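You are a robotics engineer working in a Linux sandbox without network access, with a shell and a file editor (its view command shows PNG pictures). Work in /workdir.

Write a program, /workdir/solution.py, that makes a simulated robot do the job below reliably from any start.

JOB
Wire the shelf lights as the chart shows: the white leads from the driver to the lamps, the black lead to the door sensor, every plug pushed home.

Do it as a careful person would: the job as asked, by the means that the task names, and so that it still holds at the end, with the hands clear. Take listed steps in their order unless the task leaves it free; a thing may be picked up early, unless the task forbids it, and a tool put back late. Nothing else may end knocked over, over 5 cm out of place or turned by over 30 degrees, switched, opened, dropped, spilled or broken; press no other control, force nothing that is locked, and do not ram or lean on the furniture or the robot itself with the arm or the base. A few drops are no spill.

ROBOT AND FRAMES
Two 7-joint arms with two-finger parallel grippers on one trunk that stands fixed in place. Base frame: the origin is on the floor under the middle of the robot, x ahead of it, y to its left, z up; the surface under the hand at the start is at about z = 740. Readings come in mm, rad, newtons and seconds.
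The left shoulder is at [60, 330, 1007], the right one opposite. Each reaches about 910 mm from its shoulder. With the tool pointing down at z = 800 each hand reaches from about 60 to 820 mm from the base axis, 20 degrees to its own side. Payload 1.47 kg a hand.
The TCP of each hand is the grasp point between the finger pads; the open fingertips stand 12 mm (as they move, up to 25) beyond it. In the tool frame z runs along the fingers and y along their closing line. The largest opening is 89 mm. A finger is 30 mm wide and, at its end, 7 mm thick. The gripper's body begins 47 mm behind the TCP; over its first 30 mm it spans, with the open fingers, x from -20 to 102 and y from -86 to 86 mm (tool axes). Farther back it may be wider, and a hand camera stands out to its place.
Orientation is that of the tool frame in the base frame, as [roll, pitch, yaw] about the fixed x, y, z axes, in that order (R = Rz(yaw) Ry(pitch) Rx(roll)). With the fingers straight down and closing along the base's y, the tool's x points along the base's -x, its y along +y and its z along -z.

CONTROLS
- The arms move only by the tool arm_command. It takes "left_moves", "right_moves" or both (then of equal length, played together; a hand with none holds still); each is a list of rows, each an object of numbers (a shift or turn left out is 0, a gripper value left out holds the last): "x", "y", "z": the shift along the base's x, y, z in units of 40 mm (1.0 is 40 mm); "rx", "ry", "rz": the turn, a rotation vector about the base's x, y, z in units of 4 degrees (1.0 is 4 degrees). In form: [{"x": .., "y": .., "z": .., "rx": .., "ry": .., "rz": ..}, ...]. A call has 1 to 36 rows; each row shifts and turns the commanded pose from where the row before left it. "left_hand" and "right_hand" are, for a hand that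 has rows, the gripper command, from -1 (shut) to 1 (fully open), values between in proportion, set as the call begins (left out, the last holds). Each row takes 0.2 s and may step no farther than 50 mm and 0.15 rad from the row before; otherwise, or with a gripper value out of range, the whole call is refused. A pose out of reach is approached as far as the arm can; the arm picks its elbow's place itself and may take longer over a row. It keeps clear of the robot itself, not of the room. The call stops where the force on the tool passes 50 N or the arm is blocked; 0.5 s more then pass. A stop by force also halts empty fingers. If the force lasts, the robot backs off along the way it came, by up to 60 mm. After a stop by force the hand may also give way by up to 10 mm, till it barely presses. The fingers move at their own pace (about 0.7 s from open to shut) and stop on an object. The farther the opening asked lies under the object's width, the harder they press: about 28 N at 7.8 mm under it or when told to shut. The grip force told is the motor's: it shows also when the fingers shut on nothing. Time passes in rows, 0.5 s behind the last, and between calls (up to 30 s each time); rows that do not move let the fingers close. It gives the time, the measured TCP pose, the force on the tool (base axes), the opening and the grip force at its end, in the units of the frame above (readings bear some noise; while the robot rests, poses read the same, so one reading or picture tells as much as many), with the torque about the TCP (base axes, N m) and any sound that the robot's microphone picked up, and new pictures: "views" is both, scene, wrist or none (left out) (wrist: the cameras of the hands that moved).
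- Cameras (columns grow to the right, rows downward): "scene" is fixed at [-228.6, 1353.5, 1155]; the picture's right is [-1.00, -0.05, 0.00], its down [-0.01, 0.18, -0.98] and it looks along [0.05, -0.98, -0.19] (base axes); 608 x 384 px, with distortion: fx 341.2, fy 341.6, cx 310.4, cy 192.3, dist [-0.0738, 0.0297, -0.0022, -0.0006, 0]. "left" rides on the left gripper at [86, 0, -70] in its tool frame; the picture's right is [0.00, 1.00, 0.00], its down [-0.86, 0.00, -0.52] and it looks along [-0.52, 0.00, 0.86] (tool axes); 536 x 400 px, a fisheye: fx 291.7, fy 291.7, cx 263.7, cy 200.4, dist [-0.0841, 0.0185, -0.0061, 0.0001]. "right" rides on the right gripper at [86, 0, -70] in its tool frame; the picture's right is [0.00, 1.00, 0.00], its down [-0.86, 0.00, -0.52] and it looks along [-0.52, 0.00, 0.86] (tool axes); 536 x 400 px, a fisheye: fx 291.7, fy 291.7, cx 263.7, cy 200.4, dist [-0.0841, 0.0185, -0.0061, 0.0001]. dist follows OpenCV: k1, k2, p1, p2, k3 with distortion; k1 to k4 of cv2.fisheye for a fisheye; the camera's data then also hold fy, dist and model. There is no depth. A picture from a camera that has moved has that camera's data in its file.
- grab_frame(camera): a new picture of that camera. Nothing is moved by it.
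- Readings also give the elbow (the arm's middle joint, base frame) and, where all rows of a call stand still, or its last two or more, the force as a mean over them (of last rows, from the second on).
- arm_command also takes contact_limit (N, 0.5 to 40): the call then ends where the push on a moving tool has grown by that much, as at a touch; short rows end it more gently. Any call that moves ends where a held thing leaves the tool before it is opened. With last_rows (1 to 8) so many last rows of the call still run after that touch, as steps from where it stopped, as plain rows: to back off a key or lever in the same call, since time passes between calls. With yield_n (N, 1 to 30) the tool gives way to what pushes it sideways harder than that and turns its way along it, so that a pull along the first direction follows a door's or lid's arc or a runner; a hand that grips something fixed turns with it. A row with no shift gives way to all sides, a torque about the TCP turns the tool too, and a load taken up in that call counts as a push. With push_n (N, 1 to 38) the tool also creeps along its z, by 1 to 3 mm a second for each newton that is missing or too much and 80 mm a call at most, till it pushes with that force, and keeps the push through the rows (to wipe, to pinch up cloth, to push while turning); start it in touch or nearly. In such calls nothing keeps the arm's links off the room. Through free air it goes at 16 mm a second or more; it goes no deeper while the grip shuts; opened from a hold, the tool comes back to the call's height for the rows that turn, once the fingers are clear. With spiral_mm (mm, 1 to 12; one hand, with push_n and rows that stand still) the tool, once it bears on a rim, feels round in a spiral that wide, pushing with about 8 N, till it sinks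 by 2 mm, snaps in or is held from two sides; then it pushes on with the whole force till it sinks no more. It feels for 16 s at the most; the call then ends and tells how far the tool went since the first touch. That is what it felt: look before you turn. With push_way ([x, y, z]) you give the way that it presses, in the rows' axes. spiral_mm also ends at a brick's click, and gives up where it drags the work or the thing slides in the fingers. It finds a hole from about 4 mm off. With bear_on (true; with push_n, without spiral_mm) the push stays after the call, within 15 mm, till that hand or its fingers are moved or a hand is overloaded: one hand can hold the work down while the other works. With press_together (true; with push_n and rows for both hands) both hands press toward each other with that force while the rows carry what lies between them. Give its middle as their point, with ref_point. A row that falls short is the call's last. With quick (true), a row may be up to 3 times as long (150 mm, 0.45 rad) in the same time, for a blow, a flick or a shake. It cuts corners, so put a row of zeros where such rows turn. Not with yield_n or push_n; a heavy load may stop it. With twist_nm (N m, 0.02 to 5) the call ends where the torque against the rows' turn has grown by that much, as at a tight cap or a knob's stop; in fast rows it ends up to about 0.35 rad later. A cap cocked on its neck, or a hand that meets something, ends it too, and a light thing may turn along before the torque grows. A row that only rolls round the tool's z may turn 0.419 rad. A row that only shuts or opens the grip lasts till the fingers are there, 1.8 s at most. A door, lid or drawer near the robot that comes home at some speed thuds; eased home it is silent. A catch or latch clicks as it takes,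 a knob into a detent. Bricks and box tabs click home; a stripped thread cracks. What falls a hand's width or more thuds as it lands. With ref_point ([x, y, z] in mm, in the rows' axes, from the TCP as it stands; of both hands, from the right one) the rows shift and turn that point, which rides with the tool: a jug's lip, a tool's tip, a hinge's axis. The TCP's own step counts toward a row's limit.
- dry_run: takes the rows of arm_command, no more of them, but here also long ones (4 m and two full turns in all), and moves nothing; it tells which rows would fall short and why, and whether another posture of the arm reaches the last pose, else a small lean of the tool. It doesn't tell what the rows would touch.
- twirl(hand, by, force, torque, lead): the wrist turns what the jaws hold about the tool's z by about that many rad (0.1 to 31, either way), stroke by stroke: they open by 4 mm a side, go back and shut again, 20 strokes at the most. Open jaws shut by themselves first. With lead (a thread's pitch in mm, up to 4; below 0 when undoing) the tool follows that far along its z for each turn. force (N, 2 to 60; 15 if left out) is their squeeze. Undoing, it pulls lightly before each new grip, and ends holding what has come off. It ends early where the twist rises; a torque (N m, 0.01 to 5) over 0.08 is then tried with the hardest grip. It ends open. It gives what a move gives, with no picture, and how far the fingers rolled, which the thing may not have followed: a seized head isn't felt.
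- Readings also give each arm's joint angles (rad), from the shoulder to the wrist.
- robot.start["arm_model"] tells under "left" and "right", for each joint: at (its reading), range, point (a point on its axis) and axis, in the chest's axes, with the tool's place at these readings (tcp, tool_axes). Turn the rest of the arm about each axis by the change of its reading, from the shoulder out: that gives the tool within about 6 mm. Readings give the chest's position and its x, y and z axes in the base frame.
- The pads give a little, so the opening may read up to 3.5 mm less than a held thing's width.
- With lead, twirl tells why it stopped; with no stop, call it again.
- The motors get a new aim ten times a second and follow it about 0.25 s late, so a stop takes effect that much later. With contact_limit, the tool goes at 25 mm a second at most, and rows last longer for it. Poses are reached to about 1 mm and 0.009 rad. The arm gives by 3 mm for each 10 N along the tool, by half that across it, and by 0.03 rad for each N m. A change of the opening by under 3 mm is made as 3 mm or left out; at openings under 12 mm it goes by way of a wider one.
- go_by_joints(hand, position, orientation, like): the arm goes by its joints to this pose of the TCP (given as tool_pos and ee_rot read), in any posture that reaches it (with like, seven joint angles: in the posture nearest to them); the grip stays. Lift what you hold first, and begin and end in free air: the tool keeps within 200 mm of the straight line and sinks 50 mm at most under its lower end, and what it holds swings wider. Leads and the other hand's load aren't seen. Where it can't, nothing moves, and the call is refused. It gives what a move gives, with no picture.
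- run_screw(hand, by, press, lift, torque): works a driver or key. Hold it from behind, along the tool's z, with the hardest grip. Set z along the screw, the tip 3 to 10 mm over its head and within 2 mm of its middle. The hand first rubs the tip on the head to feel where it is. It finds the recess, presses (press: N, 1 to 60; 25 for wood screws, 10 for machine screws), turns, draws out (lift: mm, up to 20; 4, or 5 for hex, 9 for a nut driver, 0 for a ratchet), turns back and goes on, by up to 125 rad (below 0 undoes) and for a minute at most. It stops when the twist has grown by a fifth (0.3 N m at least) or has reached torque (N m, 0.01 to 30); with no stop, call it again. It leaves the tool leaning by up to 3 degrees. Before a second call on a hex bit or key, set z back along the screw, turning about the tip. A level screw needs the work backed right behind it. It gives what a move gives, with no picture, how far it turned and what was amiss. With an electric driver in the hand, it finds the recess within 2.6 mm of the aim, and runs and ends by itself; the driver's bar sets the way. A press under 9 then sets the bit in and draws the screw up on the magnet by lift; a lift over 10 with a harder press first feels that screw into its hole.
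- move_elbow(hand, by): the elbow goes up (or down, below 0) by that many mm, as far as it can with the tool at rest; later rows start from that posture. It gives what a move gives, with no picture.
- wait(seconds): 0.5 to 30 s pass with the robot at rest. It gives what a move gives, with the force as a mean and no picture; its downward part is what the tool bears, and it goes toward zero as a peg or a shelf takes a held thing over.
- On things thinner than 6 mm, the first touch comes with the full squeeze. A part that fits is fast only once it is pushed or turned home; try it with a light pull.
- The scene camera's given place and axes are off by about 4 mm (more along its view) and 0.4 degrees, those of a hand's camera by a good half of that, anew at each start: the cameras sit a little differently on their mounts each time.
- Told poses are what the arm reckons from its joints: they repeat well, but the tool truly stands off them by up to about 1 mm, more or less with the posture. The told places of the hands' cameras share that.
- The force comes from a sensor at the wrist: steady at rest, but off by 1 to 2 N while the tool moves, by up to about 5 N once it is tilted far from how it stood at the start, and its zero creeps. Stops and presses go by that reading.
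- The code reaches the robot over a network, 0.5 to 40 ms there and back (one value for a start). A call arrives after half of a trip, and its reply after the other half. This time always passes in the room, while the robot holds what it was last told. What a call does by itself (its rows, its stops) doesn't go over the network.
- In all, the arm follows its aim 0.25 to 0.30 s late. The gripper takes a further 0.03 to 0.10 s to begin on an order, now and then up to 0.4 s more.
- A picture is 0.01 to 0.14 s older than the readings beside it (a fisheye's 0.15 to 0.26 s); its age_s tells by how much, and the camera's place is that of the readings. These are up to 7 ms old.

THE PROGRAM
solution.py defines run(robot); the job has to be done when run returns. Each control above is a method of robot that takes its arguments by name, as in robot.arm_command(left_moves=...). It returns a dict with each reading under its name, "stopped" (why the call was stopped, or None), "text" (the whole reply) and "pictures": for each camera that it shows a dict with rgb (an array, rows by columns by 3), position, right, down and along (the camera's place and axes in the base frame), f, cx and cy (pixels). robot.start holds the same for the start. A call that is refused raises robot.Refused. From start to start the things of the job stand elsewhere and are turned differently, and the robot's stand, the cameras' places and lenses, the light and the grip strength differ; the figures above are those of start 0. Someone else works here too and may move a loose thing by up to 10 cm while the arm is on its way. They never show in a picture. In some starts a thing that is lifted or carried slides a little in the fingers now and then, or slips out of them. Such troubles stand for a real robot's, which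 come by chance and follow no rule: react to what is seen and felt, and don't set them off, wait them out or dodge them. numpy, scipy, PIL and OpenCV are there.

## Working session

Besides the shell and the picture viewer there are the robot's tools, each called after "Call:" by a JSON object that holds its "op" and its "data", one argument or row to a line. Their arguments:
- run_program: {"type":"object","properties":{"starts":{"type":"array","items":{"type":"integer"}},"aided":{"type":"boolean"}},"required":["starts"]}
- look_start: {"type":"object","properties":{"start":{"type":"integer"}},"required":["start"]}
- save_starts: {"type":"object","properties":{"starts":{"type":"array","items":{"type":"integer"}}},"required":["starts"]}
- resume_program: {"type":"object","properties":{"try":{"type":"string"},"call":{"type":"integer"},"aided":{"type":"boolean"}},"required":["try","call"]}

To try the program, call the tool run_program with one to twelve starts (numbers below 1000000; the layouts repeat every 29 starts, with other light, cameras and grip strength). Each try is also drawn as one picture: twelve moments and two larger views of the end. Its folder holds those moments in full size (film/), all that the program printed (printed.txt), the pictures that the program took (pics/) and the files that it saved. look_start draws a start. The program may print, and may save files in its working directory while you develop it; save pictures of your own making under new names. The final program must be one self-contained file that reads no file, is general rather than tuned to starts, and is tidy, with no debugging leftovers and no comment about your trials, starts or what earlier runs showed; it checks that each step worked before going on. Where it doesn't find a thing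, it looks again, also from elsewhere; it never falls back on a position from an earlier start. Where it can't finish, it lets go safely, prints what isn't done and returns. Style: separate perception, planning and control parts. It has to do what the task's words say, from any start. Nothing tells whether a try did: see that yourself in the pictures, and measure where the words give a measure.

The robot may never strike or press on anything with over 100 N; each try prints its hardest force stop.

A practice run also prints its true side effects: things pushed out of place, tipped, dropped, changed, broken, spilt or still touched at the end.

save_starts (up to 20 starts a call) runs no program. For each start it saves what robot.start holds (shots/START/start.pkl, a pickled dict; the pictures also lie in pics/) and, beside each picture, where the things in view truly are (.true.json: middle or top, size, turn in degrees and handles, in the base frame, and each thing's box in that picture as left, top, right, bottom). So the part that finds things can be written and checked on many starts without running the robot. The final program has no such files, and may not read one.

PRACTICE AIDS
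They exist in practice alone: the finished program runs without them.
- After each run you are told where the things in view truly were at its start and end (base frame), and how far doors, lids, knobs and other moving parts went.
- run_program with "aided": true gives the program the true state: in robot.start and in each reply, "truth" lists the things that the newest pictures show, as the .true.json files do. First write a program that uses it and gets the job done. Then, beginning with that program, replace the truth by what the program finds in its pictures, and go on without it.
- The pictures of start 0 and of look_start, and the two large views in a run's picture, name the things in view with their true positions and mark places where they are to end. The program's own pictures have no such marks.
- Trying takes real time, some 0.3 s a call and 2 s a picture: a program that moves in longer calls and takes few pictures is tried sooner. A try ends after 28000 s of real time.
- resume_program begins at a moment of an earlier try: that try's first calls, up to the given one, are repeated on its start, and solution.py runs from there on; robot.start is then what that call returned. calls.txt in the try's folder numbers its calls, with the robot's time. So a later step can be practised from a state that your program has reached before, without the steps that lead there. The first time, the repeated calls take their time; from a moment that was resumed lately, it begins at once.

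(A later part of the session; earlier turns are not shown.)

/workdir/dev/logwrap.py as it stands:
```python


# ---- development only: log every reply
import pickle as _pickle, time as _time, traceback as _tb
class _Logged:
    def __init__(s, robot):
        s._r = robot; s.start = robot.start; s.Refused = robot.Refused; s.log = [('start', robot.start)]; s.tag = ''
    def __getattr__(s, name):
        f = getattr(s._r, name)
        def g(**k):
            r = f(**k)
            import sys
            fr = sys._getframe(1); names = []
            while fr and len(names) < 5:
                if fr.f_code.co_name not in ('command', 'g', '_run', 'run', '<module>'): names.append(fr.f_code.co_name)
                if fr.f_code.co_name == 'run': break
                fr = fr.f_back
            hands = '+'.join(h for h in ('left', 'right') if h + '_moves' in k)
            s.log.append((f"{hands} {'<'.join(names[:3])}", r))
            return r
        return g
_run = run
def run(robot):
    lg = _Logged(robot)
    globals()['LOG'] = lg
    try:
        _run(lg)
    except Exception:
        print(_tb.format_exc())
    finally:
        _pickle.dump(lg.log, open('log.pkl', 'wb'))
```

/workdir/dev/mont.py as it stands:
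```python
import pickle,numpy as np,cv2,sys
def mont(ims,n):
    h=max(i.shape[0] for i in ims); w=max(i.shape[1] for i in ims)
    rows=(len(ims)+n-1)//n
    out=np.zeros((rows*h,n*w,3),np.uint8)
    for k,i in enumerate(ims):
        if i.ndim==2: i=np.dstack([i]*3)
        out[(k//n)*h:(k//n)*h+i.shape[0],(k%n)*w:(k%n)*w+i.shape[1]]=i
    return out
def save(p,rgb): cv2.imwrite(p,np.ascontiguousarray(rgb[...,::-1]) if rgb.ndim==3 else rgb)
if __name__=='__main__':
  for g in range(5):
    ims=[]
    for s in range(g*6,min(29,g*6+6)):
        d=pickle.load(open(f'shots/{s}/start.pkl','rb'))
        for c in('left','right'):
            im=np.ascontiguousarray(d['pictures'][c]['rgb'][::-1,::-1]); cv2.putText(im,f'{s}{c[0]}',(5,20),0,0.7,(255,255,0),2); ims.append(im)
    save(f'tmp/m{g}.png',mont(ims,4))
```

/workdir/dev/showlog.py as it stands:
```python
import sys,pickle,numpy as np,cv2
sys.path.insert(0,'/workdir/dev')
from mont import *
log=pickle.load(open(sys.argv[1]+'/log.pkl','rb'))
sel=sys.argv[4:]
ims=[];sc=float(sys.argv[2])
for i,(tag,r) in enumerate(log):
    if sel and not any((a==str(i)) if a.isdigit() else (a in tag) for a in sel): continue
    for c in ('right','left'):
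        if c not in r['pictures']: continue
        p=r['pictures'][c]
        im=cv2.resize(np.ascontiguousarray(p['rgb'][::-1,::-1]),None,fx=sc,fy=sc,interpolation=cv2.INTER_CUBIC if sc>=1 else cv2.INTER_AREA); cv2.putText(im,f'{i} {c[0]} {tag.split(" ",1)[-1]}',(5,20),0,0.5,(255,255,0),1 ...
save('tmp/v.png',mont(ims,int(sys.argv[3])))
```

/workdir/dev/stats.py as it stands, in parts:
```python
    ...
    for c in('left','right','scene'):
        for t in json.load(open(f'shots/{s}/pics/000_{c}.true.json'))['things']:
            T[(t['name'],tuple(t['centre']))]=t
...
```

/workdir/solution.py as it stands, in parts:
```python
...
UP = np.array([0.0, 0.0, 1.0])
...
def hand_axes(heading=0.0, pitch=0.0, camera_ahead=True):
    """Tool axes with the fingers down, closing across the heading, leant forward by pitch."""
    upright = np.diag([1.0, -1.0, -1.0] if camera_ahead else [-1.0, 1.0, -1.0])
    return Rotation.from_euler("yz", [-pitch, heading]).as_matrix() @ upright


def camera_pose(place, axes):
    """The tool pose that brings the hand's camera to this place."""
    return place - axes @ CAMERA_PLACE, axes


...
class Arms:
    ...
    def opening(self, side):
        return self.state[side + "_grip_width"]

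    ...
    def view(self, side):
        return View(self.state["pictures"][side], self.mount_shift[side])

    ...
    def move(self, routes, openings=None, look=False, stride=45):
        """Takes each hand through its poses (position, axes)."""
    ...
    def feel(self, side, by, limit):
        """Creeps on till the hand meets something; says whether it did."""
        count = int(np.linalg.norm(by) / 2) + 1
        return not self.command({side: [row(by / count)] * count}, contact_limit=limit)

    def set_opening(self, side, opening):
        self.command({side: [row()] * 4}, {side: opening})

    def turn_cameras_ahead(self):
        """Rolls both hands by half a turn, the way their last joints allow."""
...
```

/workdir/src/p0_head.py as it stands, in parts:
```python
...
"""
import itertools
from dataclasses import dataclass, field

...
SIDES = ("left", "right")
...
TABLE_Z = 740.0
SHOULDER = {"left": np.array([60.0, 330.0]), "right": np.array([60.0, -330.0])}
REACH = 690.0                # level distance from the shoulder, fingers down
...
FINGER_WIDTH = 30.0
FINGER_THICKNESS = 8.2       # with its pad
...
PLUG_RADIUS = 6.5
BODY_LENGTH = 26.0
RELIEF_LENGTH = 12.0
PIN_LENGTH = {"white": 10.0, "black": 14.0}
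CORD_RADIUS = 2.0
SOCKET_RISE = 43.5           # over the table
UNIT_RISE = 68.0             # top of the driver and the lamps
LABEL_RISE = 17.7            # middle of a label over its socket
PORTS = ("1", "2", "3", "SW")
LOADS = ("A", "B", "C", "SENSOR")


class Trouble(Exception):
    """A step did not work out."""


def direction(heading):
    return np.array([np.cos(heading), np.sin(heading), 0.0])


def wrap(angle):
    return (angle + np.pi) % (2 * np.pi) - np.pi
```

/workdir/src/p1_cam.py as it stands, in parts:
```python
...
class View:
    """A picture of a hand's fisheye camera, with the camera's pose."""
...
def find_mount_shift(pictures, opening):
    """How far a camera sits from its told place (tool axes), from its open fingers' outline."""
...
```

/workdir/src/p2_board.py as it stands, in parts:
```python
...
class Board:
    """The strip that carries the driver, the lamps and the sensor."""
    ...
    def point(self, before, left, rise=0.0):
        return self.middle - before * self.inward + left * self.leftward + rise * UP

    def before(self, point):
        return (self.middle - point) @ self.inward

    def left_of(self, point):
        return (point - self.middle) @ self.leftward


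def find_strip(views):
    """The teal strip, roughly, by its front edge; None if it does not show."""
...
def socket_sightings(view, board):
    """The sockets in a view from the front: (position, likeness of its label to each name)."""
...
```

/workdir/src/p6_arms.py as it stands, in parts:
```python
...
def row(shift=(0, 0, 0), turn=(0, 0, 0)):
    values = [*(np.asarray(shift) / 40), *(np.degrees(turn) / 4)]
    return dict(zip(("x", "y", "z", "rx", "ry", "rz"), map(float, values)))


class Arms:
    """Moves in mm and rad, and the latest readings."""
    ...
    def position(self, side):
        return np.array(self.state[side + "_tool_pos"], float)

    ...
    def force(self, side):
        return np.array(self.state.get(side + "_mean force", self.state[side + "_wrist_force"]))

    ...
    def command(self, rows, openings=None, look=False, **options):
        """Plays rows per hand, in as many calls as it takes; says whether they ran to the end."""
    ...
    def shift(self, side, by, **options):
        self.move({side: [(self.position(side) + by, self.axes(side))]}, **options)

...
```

View /workdir/tmp/v.png

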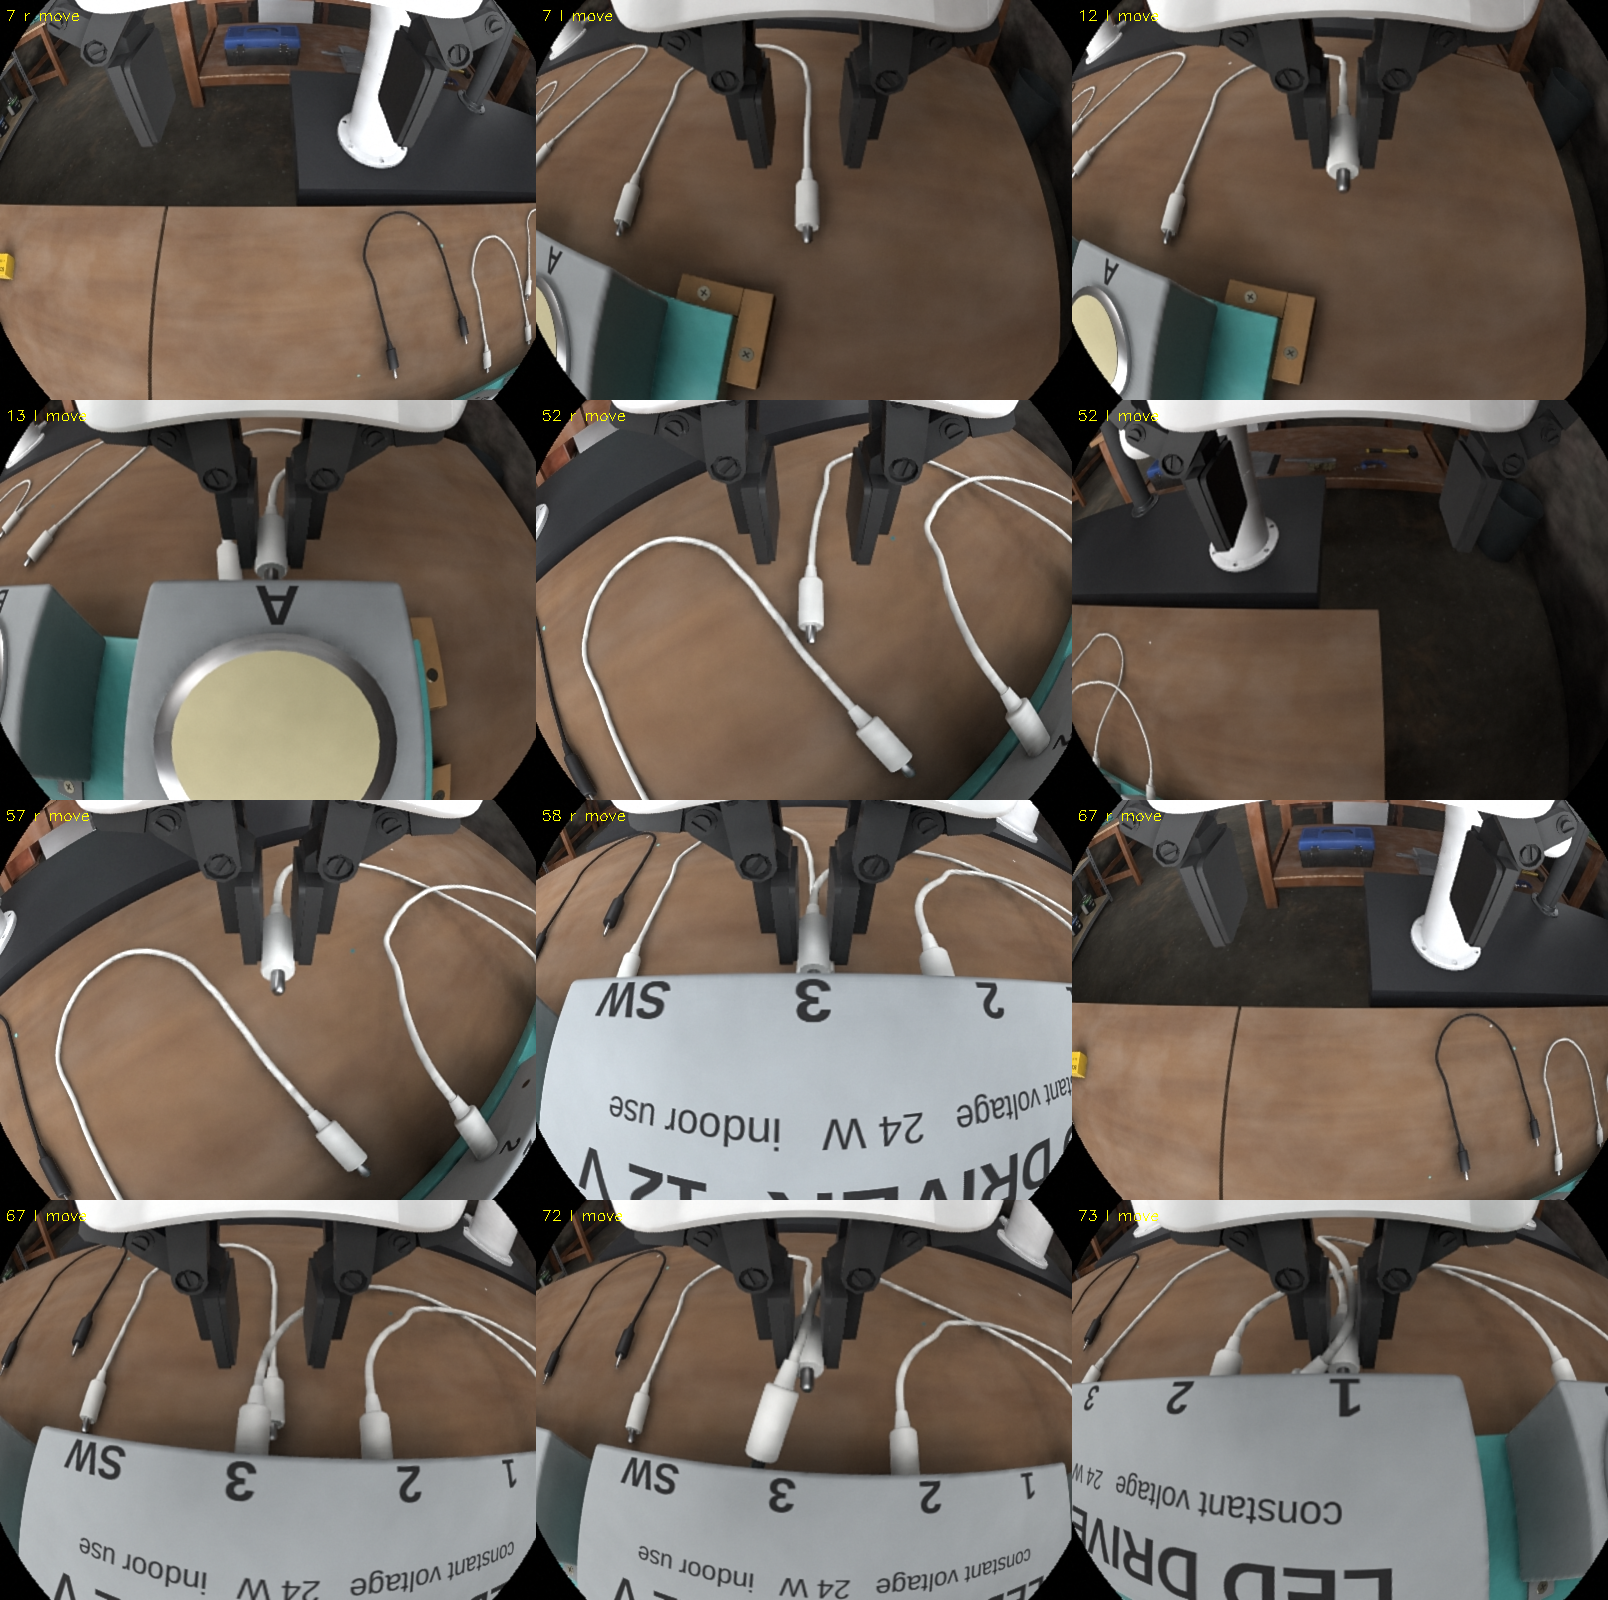

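```bash
cd /workdir; cat > dev/ex6.py <<'EOF'
def run(robot):
    arms = Arms(robot); side='left'
    X=np.array([1.,0,0])
    def rep(t): 
        s=arms.state; print(t, s[side+'_tool_pos'], np.degrees(s[side+'_ee_rot']).round(1), arms.force(side).round(1), s.get('heard',''), (s['stopped'] or '')[:20])
    arms.shift(side, np.array([8,1.4,1.2])); rep('al')
    for i in range(15):
        arms.command({side:[row(2*X),row(),row()]}); rep('push')
    for i in range(18):
        arms.command({side:[row(-2*X),row(),row()]}); rep('pull')
EOF
cat src/p0_head.py src/p1_cam.py src/p2_board.py src/p6_arms.py dev/ex6.py dev/logwrap.py > solution.py
```

```text
(no output)
```

Call:
{"op": "resume_program", "data": {
  "try": "runs/009_start4",
  "call": 13
}}

```text
start 4: the program ran to its end; ended at 69 s after 34 calls; force stops 0; side effects: lights lead1 a is still touched; picture: runs/010_start4/film.png
truly, at the start (base frame, mm): white lead middle [329.0, -137.0, 743.0]; white lead plug middle [446.0, -70.0, 746.0], turned -86.0 degrees; white lead plug middle [453.0, -189.0, 746.0], turned -86.0 degrees; white lead middle [319.0, 274.0, 743.0]; white lead plug middle [428.0, 353.0, 746.0], turned -81.0 degrees; white lead plug middle [448.0, 235.0, 746.0], turned -81.0 degrees; white lead middle [281.0, 52.0, 743.0]; white lead plug middle [415.0, 54.0, 746.0], turned -116.0 degrees; white lead plug middle [363.0, -54.0, 746.0], turned -116.0 degrees; black lead middle [278.0, -317.0, 743.0]; black lead plug middle [390.0, -237.0, 746.0], turned -80.0 degrees; black lead plug middle [409.0, -356.0, 746.0], turned -80.0 degrees; wiring chart middle [714.0, 41.0, 873.0], turned -89.0 degrees
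truly, at the end (base frame, mm): white lead middle [329.0, -137.0, 743.0]; white lead plug middle [446.0, -70.0, 746.0], turned -86.0 degrees; white lead plug middle [453.0, -189.0, 746.0], turned -86.0 degrees; white lead middle [339.0, 249.0, 753.0]; white lead plug middle [463.0, 260.0, 785.0], turned -89.0 degrees; white lead plug middle [448.0, 233.0, 747.0], turned -74.0 degrees; white lead middle [281.0, 52.0, 743.0]; white lead plug middle [415.0, 54.0, 746.0], turned -116.0 degrees; white lead plug middle [363.0, -54.0, 746.0], turned -116.0 degrees; black lead middle [278.0, -317.0, 743.0]; black lead plug middle [390.0, -237.0, 746.0], turned -80.0 degrees; black lead plug middle [409.0, -356.0, 746.0], turned -80.0 degrees; wiring chart middle [714.0, 41.0, 873.0], turned -89.0 degrees
al [466.8, 261.1, 803.4] [179.6   0.    0.7] [-0.1  0.4 -0.3]  
push [468.6, 260.9, 803.3] [179.6   0.    0.7] [-0.5  0.1 -0.2]  
push [470.5, 260.8, 804.1] [179.6   0.    0.7] [-0.1  0.2 -0. ]  
push [471.6, 260.3, 802.9] [179.6   0.2   0.6] [-2.4 -0.6 -2. ]  
push [472.6, 260.3, 803.0] [179.6   0.3   0.7] [-4.6  0.1 -1.1]  
push [473.5, 260.5, 803.2] [179.6   0.4   0.6] [-7.4 -0.9  1. ]  
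push [474.6, 260.4, 803.2] [179.6   0.5   0.5] [-8.5 -1.   1.8]  
push [475.3, 260.3, 803.3] [179.7   0.7   0.5] [-11.6  -0.8   3.7]  
push [476.4, 260.4, 803.3] [179.7   0.8   0.5] [-14.8  -0.6   5.1]  
push [480.2, 260.5, 803.1] [179.7   0.7   0.5] [-11.3  -1.1   2.4] snap 
push [480.3, 260.5, 803.2] [179.7   0.9   0.4] [-15.6  -0.8   5.3]  
push [480.5, 260.5, 803.1] [179.8   1.2   0.3] [-19.5  -0.4   7.3]  
push [481.3, 260.4, 802.3] [179.8   1.5   0.3] [-21.7   0.3   7.6]  
push [481.6, 260.4, 802.2] [179.8   1.7   0.3] [-24.1   0.5   7.8]  
push [482.5, 260.4, 801.4] [179.8   2.1   0.4] [-26.6   1.    8.7]  
push [483.8, 260.5, 801.0] [179.9   2.1   0.4] [-27.3   1.2   8.8]  
pull [483.8, 260.5, 801.0] [179.8   2.    0.4] [-23.1   0.6   5.6]  
pull [483.7, 260.5, 800.9] [179.8   1.8   0.4] [-18.8  -0.    3.2]  
pull [483.6, 260.5, 800.8] [179.7   1.5   0.4] [-14.8  -0.6   0.9]  
pull [483.5, 260.5, 800.7] [179.7   1.3   0.4] [-10.9  -1.   -1.1]  
pull [483.3, 260.5, 800.7] [179.7   1.    0.5] [-6.5 -0.1 -3.2]  
pull [483.1, 260.5, 800.6] [179.6   0.8   0.5] [-2.6 -0.4 -6.1]  
pull [483.0, 260.5, 800.6] [179.6   0.6   0.5] [ 1.4 -0.7 -9.4]  
pull [482.9, 260.5, 800.5] [179.6   0.3   0.5] [  5.5  -1.  -12.1]  
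pull [482.7, 260.4, 801.5] [1.795e+02 1.000e-01 4.000e-01] [  8.6  -1.7 -13.7]  
pull [480.8, 260.5, 801.7] [179.5   0.    0.4] [  9.   -1.8 -12.6]  
pull [474.4, 260.6, 801.9] [179.6   0.5   0.4] [ 1.6 -1.4 -7.1] pop 
pull [473.7, 260.6, 803.9] [1.797e+02 1.000e-01 5.000e-01] [-1.1 -0.1 -2.8]  
pull [470.6, 261.0, 804.0] [179.7   0.2   0.5] [-0.2  0.3 -0.3]  
pull [468.9, 261.1, 803.8] [179.7   0.2   0.5] [-0.1  0.2 -0.2]  
pull [466.8, 260.2, 803.9] [179.7   0.2   0.5] [-0.   0.4 -0.2]  
pull [464.8, 260.4, 803.8] [179.7   0.2   0.5] [-0.2  0.2 -0. ]  
pull [462.7, 260.4, 803.8] [179.7   0.2   0.5] [-0.3  0.1 -0.3]  
pull [460.9, 260.5, 803.8] [179.7   0.2   0.5] [-0.3  0.4 -0.2]
```

```bash
cd /workdir; cat > dev/t11.py <<'EOF'
import sys,pickle,glob,time; sys.path.insert(0,'dev')
from mont import *
exec(''.join(open(f).read() for f in sorted(glob.glob('src/p[012]*.py'))))
R='runs/009_start0'
log=pickle.load(open(R+'/log.pkl','rb'))
strip=find_strip([View(log[0][1]['pictures'][h]) for h in SIDES]); print(R,strip)
sh={h:find_mount_shift([r['pictures'][h] for _,r in log[1:4]],log[1][1][h+'_grip_width']) for h in SIDES}; print(sh)
V=[View(r['pictures'][h],sh[h]) for _,r in log[2:4] for h in SIDES]
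for v in V:
    print(v.position.round())
    for p,rd in socket_sightings(v,strip): print('   ',p.round(1),[(k,round(s,2)) for k,s in sorted(rd.items(),key=lambda a:-a[1])[:3]])
EOF
python dev/t11.py; python dev/showlog.py runs/009_start0 1 3 1 2 3
```

```text
runs/009_start0 Board(middle=array([500.46953739, -99.        , 740.        ]), heading=np.float64(4.878987823662032e-05), sockets={})
{'left': array([ 0.2, -2.2, -3.6]), 'right': array([ 2.1,  1.5, -1.4])}
[368. 147. 898.]
    [513.2 -44.2 783.5] [('SENSOR', -0.1), ('1', -0.41), ('2', -0.54)]
    [505.3   3.8 783.5] [('SENSOR', -0.17), ('SW', -0.49), ('3', -0.89)]
    [496.8 208.5 783.5] [('A', 0.84), ('3', -0.01), ('2', -0.07)]
    [496.5  90.3 783.5] [('B', 0.81), ('C', 0.43), ('3', 0.16)]
    [496.  -22.  783.5] [('1', 0.81), ('2', 0.41), ('A', 0.35)]
[ 367. -118.  895.]
    [513.6 -13.6 783.5] [('SENSOR', -0.2), ('1', -0.29), ('2', -0.4)]
    [496.7 -25.2 783.5] [('1', 0.87), ('2', 0.48), ('A', 0.22)]
    [496.7 -74.7 783.5] [('2', 0.85), ('3', 0.31), ('1', 0.26)]
    [ 496.7 -124.   783.5] [('3', 0.72), ('2', 0.4), ('B', 0.4)]
    [ 496.7 -173.8  783.5] [('SW', 0.64), ('SENSOR', -0.23), ('A', -0.48)]
    [ 496.4 -287.2  783.5] [('C', 0.79), ('2', 0.11), ('B', 0.1)]
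[369. -72. 897.]
    [513.1 -20.6 783.5] [('SENSOR', -0.2), ('1', -0.3), ('2', -0.42)]
    [497.4  88.  783.5] [('B', 0.4), ('C', 0.31), ('3', 0.15)]
    [497.1 -25.9 783.5] [('1', 0.89), ('2', 0.46), ('A', 0.21)]
    [496.8 -75.1 783.5] [('2', 0.89), ('3', 0.33), ('1', 0.31)]
    [ 496.8 -124.2  783.5] [('3', 0.69), ('2', 0.49), ('B', 0.32)]
    [ 496.6 -173.3  783.5] [('SW', 0.67), ('SENSOR', -0.27), ('A', -0.41)]
[ 368. -348.  896.]
    [ 497.  -176.3  783.5] [('SW', 0.63), ('SENSOR', -0.3), ('3', -0.34)]
    [ 496.7 -290.4  783.5] [('C', 0.86), ('B', 0.39), ('2', 0.14)]
    [ 496.8 -409.5  783.5] [('SENSOR', -0.14), ('SW', -0.25), ('B', -0.65)]
```

View /workdir/tmp/v.png

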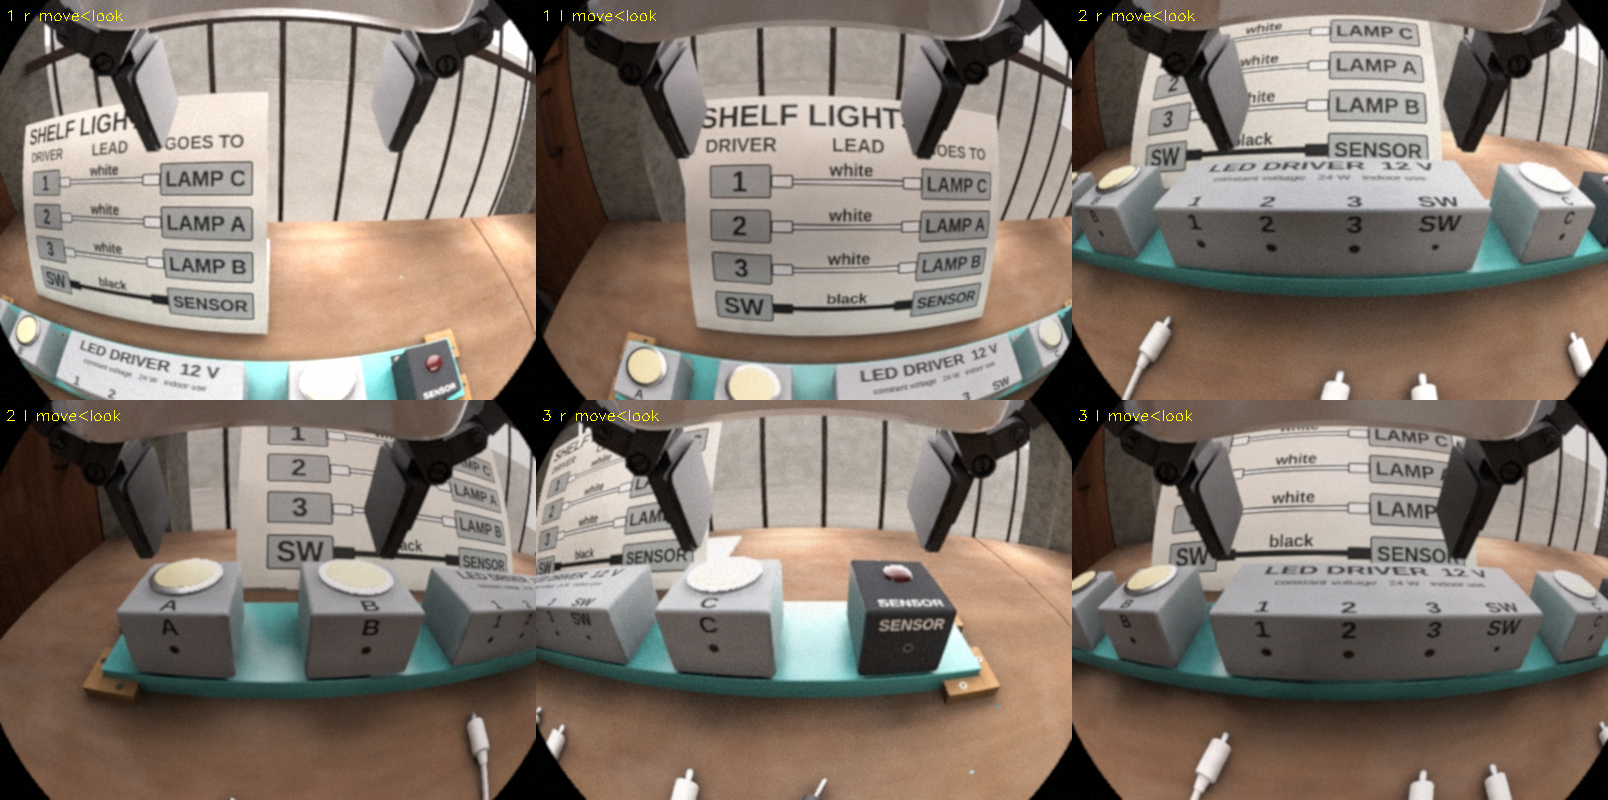

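```bash
cd /workdir; cat > src/p3_types.py <<'EOF'
# =============================================================================
# Perception: the leads
# =============================================================================

@dataclass
class Plug:
    front: np.ndarray           # middle of the body's front face
    heading: float
    socket: str = None          # the socket that its pin is in

    def back(self, distance):
        return self.front - distance * direction(self.heading)

    @property
    def grip(self):
        return self.back(GRIP_BACK)

    @property
    def tail(self):
        return self.back(BODY_LENGTH + RELIEF_LENGTH)


@dataclass
class Lead:
    colour: str
    plugs: list
    cord: np.ndarray            # points from the first plug's tail to the second's

    def spheres(self, without=None):
        """Rows (x, y, z, radius) that fill the lead, or all of it but one end."""
        points = np.insert(self.cord, 3, CORD_RADIUS, 1)
        for plug in self.plugs:
            body = [(*plug.back(d), PLUG_RADIUS) for d in (3, 10, 17, 23)]
            thin = [(*plug.back(d), 3.0) for d in (-PIN_LENGTH[self.colour] + 2, -4, 30, 35)]
            points = np.vstack([points, body, thin])
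        return points


EOF
cat > src/p5_plan.py <<'EOF'
# =============================================================================
# Planning
# =============================================================================

def finger_room(grip, heading, spheres, opening=PICK_OPENING):
    """The least gap between the spheres and the fingers let down at a grip (below 0: they meet).

    A raised cord needs more room: the knuckles are wider, and a plug lifted under it hooks it.
    """
    offset = spheres[:, :3] - grip
    along, across = np.abs(offset @ direction(heading)), np.abs(offset @ direction(heading + np.pi / 2))
    raised = np.clip((spheres[:, 2] - TABLE_Z - 10) / 20, 0, 1)
    along = along - FINGER_WIDTH / 2 - 18 * raised
    across = across - opening / 2 - FINGER_THICKNESS - 6 * raised
    gap = np.hypot(np.maximum(along, 0), np.maximum(across, 0)) + np.minimum(np.maximum(along, across), 0)
    return float((gap - spheres[:, 3]).min())


def crowding(room):
    return np.exp(-room / 10) if room > 0 else 3 - room / 10


def stretch(side, *points):
    return max(np.linalg.norm(point[:2] - SHOULDER[side]) for point in points)


def best_hand(*points):
    return min(SIDES, key=lambda side: stretch(side, *points))


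def expected_lead(colour, plugs):
    """A lead whose cord bows between these plugs as a springy cord does."""
    t = np.linspace(0, 1, 80)[:, None]
    a, b = (plug.tail for plug in plugs)
    short, long = 0.0, CORD_LENGTH
    for _ in range(10):
        handle = (short + long) / 2
        c, d = (plug.tail - handle * direction(plug.heading) for plug in plugs)
        cord = (1 - t) ** 3 * a + 3 * t * (1 - t) ** 2 * c + 3 * t * t * (1 - t) * d + t ** 3 * b
        run = np.append(0, np.linalg.norm(np.diff(cord, axis=0), axis=1).cumsum())
        short, long = (handle, long) if run[-1] < CORD_LENGTH else (short, handle)
    cord[:, 2] = TABLE_Z + CORD_RADIUS
    for tail, distance in ((a, run), (b, run[-1] - run)):
        cord[:, 2] += (tail[2] - TABLE_Z - CORD_RADIUS) * np.exp(-(distance / DROOP_LENGTH) ** 2)
    return Lead(colour, plugs, cord)


def after_plugging(lead, sockets, board):
    """What a lead is expected to look like once its ends are in these sockets (None: left loose)."""
    if list(sockets) == [plug.socket for plug in lead.plugs]:
        return lead
    plugs = [Plug(board.sockets[name], board.heading, name) if name else plug
             for name, plug in zip(sockets, lead.plugs)]
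    for end, plug in enumerate(plugs):
        if plug.socket is None:
            x, y, _ = plug.grip - plugs[1 - end].back(300)
            heading = plug.heading + 0.6 * wrap(np.arctan2(y, x) - plug.heading)
            plugs[end] = Plug(plug.grip + GRIP_BACK * direction(heading), heading)
    return expected_lead(lead.colour, plugs)


def plan_order(leads, wiring, board):
    """The steps (lead, end, socket) that finish the job with the most room for the fingers."""
    partner = {**wiring, **{load: port for port, load in wiring.items()}}

    @functools.cache
    def shape(k, sockets):
        lead = after_plugging(leads[k], sockets, board)
        return lead, lead.spheres()

    @functools.cache
    def hindrance(k, sockets, end, other, other_sockets):
        plug = shape(k, sockets)[0].plugs[end]
        return crowding(finger_room(plug.grip, plug.heading, shape(other, other_sockets)[1]))

    @functools.cache
    def effort(k, sockets, end, name):
        plugs, socket = shape(k, sockets)[0].plugs, board.sockets[name]
        points = plugs[end].grip, socket
        out_of_reach = stretch(best_hand(*points), *points) > REACH
        drag = max(0, np.linalg.norm(plugs[1 - end].front - socket) - 290)
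        return np.linalg.norm(plugs[end].front - socket) / 300 + drag / 30 + 5 * out_of_reach

    def choices(state):
        taken = {name for sockets in state for name in sockets if name}
        unfinished = [k for k, sockets in enumerate(state) if None in sockets]
        for k in [k for k in unfinished if leads[k].colour == "white"] or unfinished:
            for end, own in enumerate(state[k]):
                other = state[k][1 - end]
                for name in partner:
                    fits = name == partner[other] if other else partner[name] not in taken
                    if not own and name not in taken and fits and colour_for(name) == leads[k].colour:
                        yield k, end, name

    @functools.cache
    def best(state):
        options = []
        for k, end, name in choices(state):
            cost = effort(k, state[k], end, name) + sum(
                hindrance(k, state[k], end, j, state[j]) for j in range(len(state)) if j != k)
            sockets = (name, state[k][1]) if end == 0 else (state[k][0], name)
            later, steps = best(state[:k] + (sockets,) + state[k + 1:])
            options.append((cost + 0.9 * later, [(leads[k], end, name)] + steps))
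        return min(options, key=lambda option: option[0], default=(0.0, []))

    return best(tuple(tuple(plug.socket for plug in lead.plugs) for lead in leads))[1]


EOF
python - <<'EOF'
s=open('/workdir/src/p0_head.py').read()
s=s.replace("import itertools\n","import functools\nimport itertools\n")
s=s.replace("CORD_RADIUS = 2.0\n","CORD_RADIUS = 2.0\nCORD_LENGTH = 380.0\nDROOP_LENGTH = 80.0          # over which a cord sinks from a socket to the table\n")
s=s.replace('''LOADS = ("A", "B", "C", "SENSOR")
''','''LOADS = ("A", "B", "C", "SENSOR")

# How a plug is taken.
GRIP_BACK = 19.0             # from the body's front to the TCP
PICK_OPENING = 22.0
''')
s=s.replace('''def wrap(angle):
    return (angle + np.pi) % (2 * np.pi) - np.pi
''','''def wrap(angle):
    return (angle + np.pi) % (2 * np.pi) - np.pi


def at_z(point, z):
    return np.array([point[0], point[1], z])


def colour_for(socket):
    return "black" if socket in ("SW", "SENSOR") else "white"
''')
open('/workdir/src/p0_head.py','w').write(s)
EOF
cat > dev/t12.py <<'EOF'
import sys,pickle,glob,time,json; sys.path.insert(0,'dev')
from mont import *
exec(''.join(open(f).read() for f in sorted(glob.glob('src/p[01235]*.py'))))
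OFF=dict(zip(['A','B','1','2','3','SW','C','SENSOR'],[310,190,75,25,-25,-75,-190,-310]))
def draw(leads,board,txt=''):
    im=np.full((190,480,3),(120,80,50),np.uint8)
    P=lambda p:(int(240-board.left_of(p)/2),int(10+board.before(p)/2))
    for n,s in board.sockets.items(): cv2.circle(im,P(s),3,(0,255,255),-1)
    for l in leads:
        for s in l.spheres(): cv2.circle(im,P(s[:3]),int(s[3]/2),(255,255,255) if l.colour=='white' else (0,0,0),-1)
    cv2.putText(im,txt,(3,185),0,0.4,(255,255,0),1)
    return im
ims=[]
for s in range(29):
    st=pickle.load(open(f'shots/{s}/start.pkl','rb'))
    strip=find_strip([View(st['pictures'][h]) for h in SIDES])
    board=Board(np.round(strip.middle/[50,50,1])*[50,50,1],0.0); board.sockets={n:board.point(0,o,43.5) for n,o in OFF.items()}
    L={}
    for c in ('left','right','scene'):
        d=json.load(open(f'shots/{s}/pics/000_{c}.true.json'))['things']
        for t in d:
            if t['name'].endswith('lead'): cur=L.setdefault(tuple(t['centre']),(t['name'].split()[0],{}))
            elif t['name'].endswith('plug'): cur[1][tuple(t['centre'])]=t['yaw']
    if any(len(v[1])!=2 for v in L.values()) or len(L)!=4: print(s,'incomplete',[len(v[1]) for v in L.values()]); continue
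    leads=[expected_lead(c,[Plug(np.array(p)+direction(np.radians(y+90))*(14 if c=='white' else 12),np.radians(y+90)) for p,y in ps.items()]) for c,ps in L.values()]
    t=time.time(); steps=plan_order(leads,{'1':'C','2':'A','3':'B','SW':'SENSOR'},board); t=time.time()-t
    cur=list(leads); out=[]
    for l,e,n in steps:
        k=[i for i,x in enumerate(leads) if x is l][0]
        p=cur[k].plugs[e]; room=finger_room(p.grip,p.heading,np.vstack([x.spheres() for i,x in enumerate(cur) if i!=k]))
        so=[q.socket for q in cur[k].plugs]; so[e]=n; cur[k]=after_plugging(l,so,board)
        out.append(f"{board.left_of(p.front):.0f}>{n}({min(room,99):.0f})")
    print(s,round(t,1),' '.join(out))
    ims.append(draw(leads,board,str(s)))
save('tmp/v.png',mont(ims,4))
EOF
python dev/t12.py
```

```text
0 0.1 102>B(99) -61>1(16) -22>3(42) -191>C(32) 377>A(99) 259>2(45) -361>SENSOR(99) -244>SW(29)
1 0.1 -139>C(54) 52>B(41) -13>1(99) 139>2(23) 171>3(67) 266>A(77) -333>SW(99) -224>SENSOR(9)
2 0.3 -188>C(28) 144>B(76) 25>3(79) 347>A(99) -73>1(26) 239>2(54) -318>SENSOR(99) -190>SW(34)
3 0.1 -120>C(99) 350>A(99) 63>B(30) 7>1(99) 164>3(41) 225>2(9) -373>SENSOR(99) -250>SW(35)
4 0.1 405>A(99) 98>B(99) -19>1(44) -14>3(25) -147>C(31) 284>2(63) -304>SENSOR(87) -180>SW(-5)
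5 0.1 -183>C(43) 361>A(99) 16>3(67) 143>B(77) -62>1(24) 240>2(25) -371>SENSOR(99) -248>SW(26)
6 0.1 360>A(99) -67>3(42) -138>C(84) 56>B(87) -24>1(28) 254>2(42) -407>SENSOR(99) -287>SW(68)
7 0.1 -54>3(55) 40>1(42) 253>A(99) 131>2(43) -169>B(34) -79>C(63) -358>SENSOR(99) -254>SW(38)
8 0.1 194>A(34) -60>C(41) 27>3(41) 70>1(25) 146>B(54) 316>2(94) -259>SENSOR(47) -131>SW(-10)
9 0.1 -116>C(80) 215>A(26) 55>B(23) 12>1(99) 165>3(69) 331>2(99) -322>SENSOR(99) -202>SW(6)
10 0.1 394>A(99) -86>3(16) -188>C(35) 38>B(90) -71>1(16) 279>2(59) -123>SW(40) -254>SENSOR(67)
11 0.2 307>A(99) 38>3(56) -145>C(41) 196>2(99) -86>B(48) -41>1(39) -366>SENSOR(99) -253>SW(45)
12 0.1 183>B(49) -13>C(41) 62>3(20) 241>A(33) 108>2(23) -118>1(67) -394>SENSOR(99) -272>SW(57)
13 0.1 351>A(99) 41>B(46) 78>1(64) -44>C(76) 157>3(51) 254>2(50) -261>SW(39) -146>SENSOR(0)
14 0.1 349>A(99) 129>B(79) -25>1(42) 5>3(20) -152>C(71) 234>2(20) -368>SENSOR(99) -244>SW(25)
15 0.2 -169>C(42) 353>A(99) 96>B(99) -28>3(24) -53>1(14) 230>2(15) -362>SENSOR(99) -237>SW(34)
16 0.1 329>A(93) 217>B(26) 92>3(99) -71>1(18) -195>C(42) 216>2(24) -374>SENSOR(99) -254>SW(49)
17 0.2 349>A(99) -197>C(37) 4>3(56) 117>B(99) -76>1(25) 238>2(56) -379>SENSOR(99) -255>SW(47)
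18 0.1 -153>C(24) 196>A(54) 124>B(99) -27>1(26) -5>3(24) 306>2(99) -308>SENSOR(86) -208>SW(19)
19 0.1 216>A(14) 166>B(99) -37>C(49) 39>3(99) -141>1(59) 316>2(99) -364>SENSOR(99) -242>SW(25)
20 0.1 144>B(95) 19>3(32) -131>C(59) 377>A(99) -24>1(9) 254>2(50) -329>SENSOR(99) -218>SW(13)
21 0.1 171>B(39) 308>A(88) -158>C(93) -34>1(99) 101>3(9) 169>2(16) -397>SENSOR(99) -275>SW(59)
22 0.1 343>A(99) -1>C(19) 37>3(99) 217>2(41) 164>B(17) -111>1(56) -320>SENSOR(99) -199>SW(3)
23 0.1 306>A(99) 83>3(58) 198>2(99) 15>1(14) -38>B(31) -112>C(17) -160>SW(-5) -284>SENSOR(58)
24 0.1 -146>C(59) 292>A(99) 17>B(38) -18>1(99) 128>3(26) 180>2(21) -349>SENSOR(99) -230>SW(18)
25 0.1 331>A(99) -37>C(40) 38>3(99) 208>2(29) 162>B(34) -143>1(60) -356>SENSOR(99) -246>SW(43)
26 0.1 -14>3(65) 331>A(99) -148>C(56) 210>2(99) 111>B(31) -38>1(41) -383>SENSOR(99) -275>SW(59)
27 0.1 203>A(62) 122>B(99) -37>1(30) -5>3(34) -162>C(10) 324>2(99) -203>SW(5) -316>SENSOR(99)
28 0.1 -197>C(33) 3>3(45) 318>A(99) 129>B(85) -69>1(22) 219>2(67) -379>SENSOR(99) -265>SW(48)
```

```bash
cd /workdir; python - <<'EOF'
s=open('/workdir/src/p5_plan.py').read()
s=s.replace('''        return np.linalg.norm(plugs[end].front - socket) / 300 + drag / 30 + 5 * out_of_reach
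''','''        looped = not any(sockets) and (board.left_of(plugs[end].front) > board.left_of(plugs[1 - end].front)
                                       ) != (board.left_of(socket) > board.left_of(board.sockets[partner[name]]))
        return np.linalg.norm(plugs[end].front - socket) / 300 + drag / 30 + 5 * out_of_reach + 10 * looped
''')
open('/workdir/src/p5_plan.py','w').write(s)
EOF
python dev/t12.py | awk '{m=99; for(i=3;i<=NF;i++){split($i,a,"[()]"); if(a[2]+0<m)m=a[2]+0}; if(m<15)print}'
cat > dev/aid2.py <<'EOF'
OFF=dict(zip(['A','B','1','2','3','SW','C','SENSOR'],[310,190,75,25,-25,-75,-190,-310]))
def true_leads(states, board):
    L = {}
    for state in states:
        for t in state['truth']:
            if t['name'].endswith('lead'):
                key = min(L, key=lambda k: np.linalg.norm(np.subtract(k, t['centre'])), default=None)
                if key is None or np.linalg.norm(np.subtract(key, t['centre'])) > 5 or L[key][0] != t['name'].split()[0]: key = tuple(t['centre'])
                cur = L.setdefault(key, (t['name'].split()[0], []))
            elif t['name'].endswith('plug'):
                h = wrap(np.radians(t['yaw'] + 90))
                front = np.array(t['centre']) + direction(h) * (14 if cur[0] == 'white' else 12)
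                so = [n for n, p in board.sockets.items() if np.linalg.norm(p - front) < 9]
                if all(np.linalg.norm(p.front - front) > 5 for p in cur[1]): cur[1].append(Plug(front, h, so[0] if so else None))
    return [expected_lead(c, ps) for c, ps in L.values()]

def park(side):
    return np.array([300, 500 if side == 'left' else -500, 1020.]), hand_axes()

def overhead(arms, board):
    ax = hand_axes(board.heading, np.radians(12))
    out = []
    for ls in ((280, -90), (90, -280)):
        arms.move({s: [camera_pose(board.point(90, l, 340), ax)] for s, l in zip(SIDES, ls)}, {'left': 89, 'right': 89}, look=True)
        out.append(arms.state)
    return out

def run(robot):
    arms = Arms(robot)
    strip = find_strip([arms.view(s) for s in SIDES])
    pics = {s: [] for s in SIDES}
    def look(before, lefts, rise, pitch):
        ax = hand_axes(strip.heading, np.radians(pitch), False)
        arms.move({s: [camera_pose(strip.point(before, l, rise), ax)] for s, l in zip(SIDES, lefts)}, look=True)
        for s in SIDES: pics[s].append(arms.state['pictures'][s])
    look(40, (140, -140), 340, 25)
    look(130, (250, -20), 155, 28)
    look(130, (30, -250), 155, 28)
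    board = Board(np.round(strip.middle / [50, 50, 1]) * [50, 50, 1], 0.0); board.sockets = {n: board.point(0, o, 43.5) for n, o in OFF.items()}
    ax = hand_axes(0, 0, False)
    arms.move({'left': [(board.point(160, 200, 260), ax)], 'right': [(board.point(160, -200, 260), ax)]})
    arms.turn_cameras_ahead()
    wiring = {'1': 'C', '2': 'A', '3': 'B', 'SW': 'SENSOR'}
    for it in range(10):
        leads = true_leads(overhead(arms, board), board)
        steps = plan_order(leads, wiring, board)
        if not steps: print('done'); break
        lead, end, name = steps[0]
        plug = lead.plugs[end]; socket = board.sockets[name]; grip = plug.grip
        room = finger_room(grip, plug.heading, np.vstack([x.spheres() for x in leads if x is not lead]))
        side = best_hand(grip, socket); other = SIDES[side == 'left']
        n0 = len(robot.log)
        ax = hand_axes(plug.heading)
        arms.move({side: [(at_z(grip, 900), ax), (at_z(grip, 815), ax)], other: [park(other)]}, {side: PICK_OPENING}, look=True)
        d = arms.position(side)[2] - 765.7
        arms.command({side: [row(-5 * UP)] * 7 + [row(-(d - 35) / 6 * UP)] * 6}, contact_limit=3)
        arms.set_opening(side, 0)
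        zg = arms.position(side)[2]; w = arms.opening(side)
        drop = zg - 746.5
        try:
            arms.move({side: [(at_z(grip, 828), ax)]}, look=True, stride=20)
            ax = hand_axes(board.heading)
            pin = PIN_LENGTH[lead.colour]
            pre = socket - board.inward * (19 + pin + 6) + drop * UP
            back = pre - board.inward * 25
            arms.move({side: [(at_z(back, 828), ax), (back, ax)]}, look=True, stride=25)
        except Trouble as e:
            print(name, 'TROUBLE', e, arms.opening(side), arms.state.get('heard'))
            arms.move({side: [(at_z(arms.position(side), 880), ax)]}, {side: 30}, look=True)
            continue
        arms.move({side: [(pre, ax)]})
        touched = arms.feel(side, board.inward * (6 + pin + 6), 3)
        p1 = arms.position(side); t0 = arms.state['clock']
        arms.command({side: [row()] * 3}, push_n=22, spiral_mm=5, push_way=list(board.inward))
        p2 = arms.position(side); st = arms.state; pit = np.degrees(st[side + '_ee_rot'][1])
        arms.set_opening(side, 22)
        arms.move({side: [(arms.position(side) + 70 * UP, ax)]}, look=True)
        print(f"{name} {side[0]} room{room:.0f} hd{np.degrees(plug.heading):.0f} z{zg} w{w} t{(p1 - pre).round(1)} e{(p2 - pre).round(1)} p{pit:.0f} {st['clock'] - t0:.0f}s", *[r['heard'] for _, r in robot.log[n0:] if 'heard' in r])
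EOF
cat src/p[012356]*.py dev/aid2.py dev/logwrap.py > solution.py; python -c "import solution"
```

```text
1 0.1 52>2(50) -139>C(54) 178>A(42) -13>1(36) 257>B(31) 133>3(6) -333>SENSOR(99) -212>SW(-3)
3 0.1 350>A(99) -120>3(99) 171>1(40) 0>B(31) 57>C(40) 225>2(9) -373>SENSOR(99) -250>SW(35)
4 0.1 405>A(99) 98>B(99) -19>1(44) -14>3(25) -147>C(31) 284>2(63) -304>SENSOR(87) -180>SW(-5)
8 0.1 314>A(99) 141>1(46) -60>3(57) 21>C(18) 190>2(85) 65>B(15) -259>SENSOR(47) -131>SW(-10)
9 0.1 170>1(13) 333>B(99) 50>C(21) -116>2(31) 3>A(28) 213>3(47) -322>SENSOR(99) -202>SW(6)
13 0.1 351>A(99) -34>3(49) 160>1(64) 38>C(30) 80>B(14) 254>2(50) -261>SENSOR(39) -136>SW(-5)
15 0.3 -169>C(42) 353>A(99) 96>B(99) -28>3(24) -53>1(14) 230>2(15) -362>SENSOR(99) -237>SW(34)
18 0.1 -34>1(10) 4>3(40) -163>C(20) 310>A(99) 186>2(61) 129>B(23) -308>SENSOR(86) -208>SW(19)
20 0.1 144>B(95) 19>3(32) -131>C(59) 377>A(99) -24>1(9) 254>2(50) -329>SENSOR(99) -218>SW(13)
21 0.1 171>B(39) 308>A(88) -158>C(93) -34>1(99) 101>3(9) 169>2(16) -397>SENSOR(99) -275>SW(59)
22 0.1 -110>3(56) 154>1(41) 343>A(99) -5>B(20) 38>C(8) 217>2(10) -320>SENSOR(99) -199>SW(3)
23 0.1 306>A(99) -35>C(52) -100>3(17) 90>1(63) 198>2(99) 14>B(3) -160>SW(-5) -284>SENSOR(58)
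24 0.1 292>A(99) 127>B(40) -26>1(17) 13>3(9) -154>C(57) 180>2(21) -349>SENSOR(99) -230>SW(18)
27 0.1 322>A(99) -37>1(10) 2>3(40) 198>2(64) -162>C(10) 128>B(18) -203>SW(5) -316>SENSOR(99)
```

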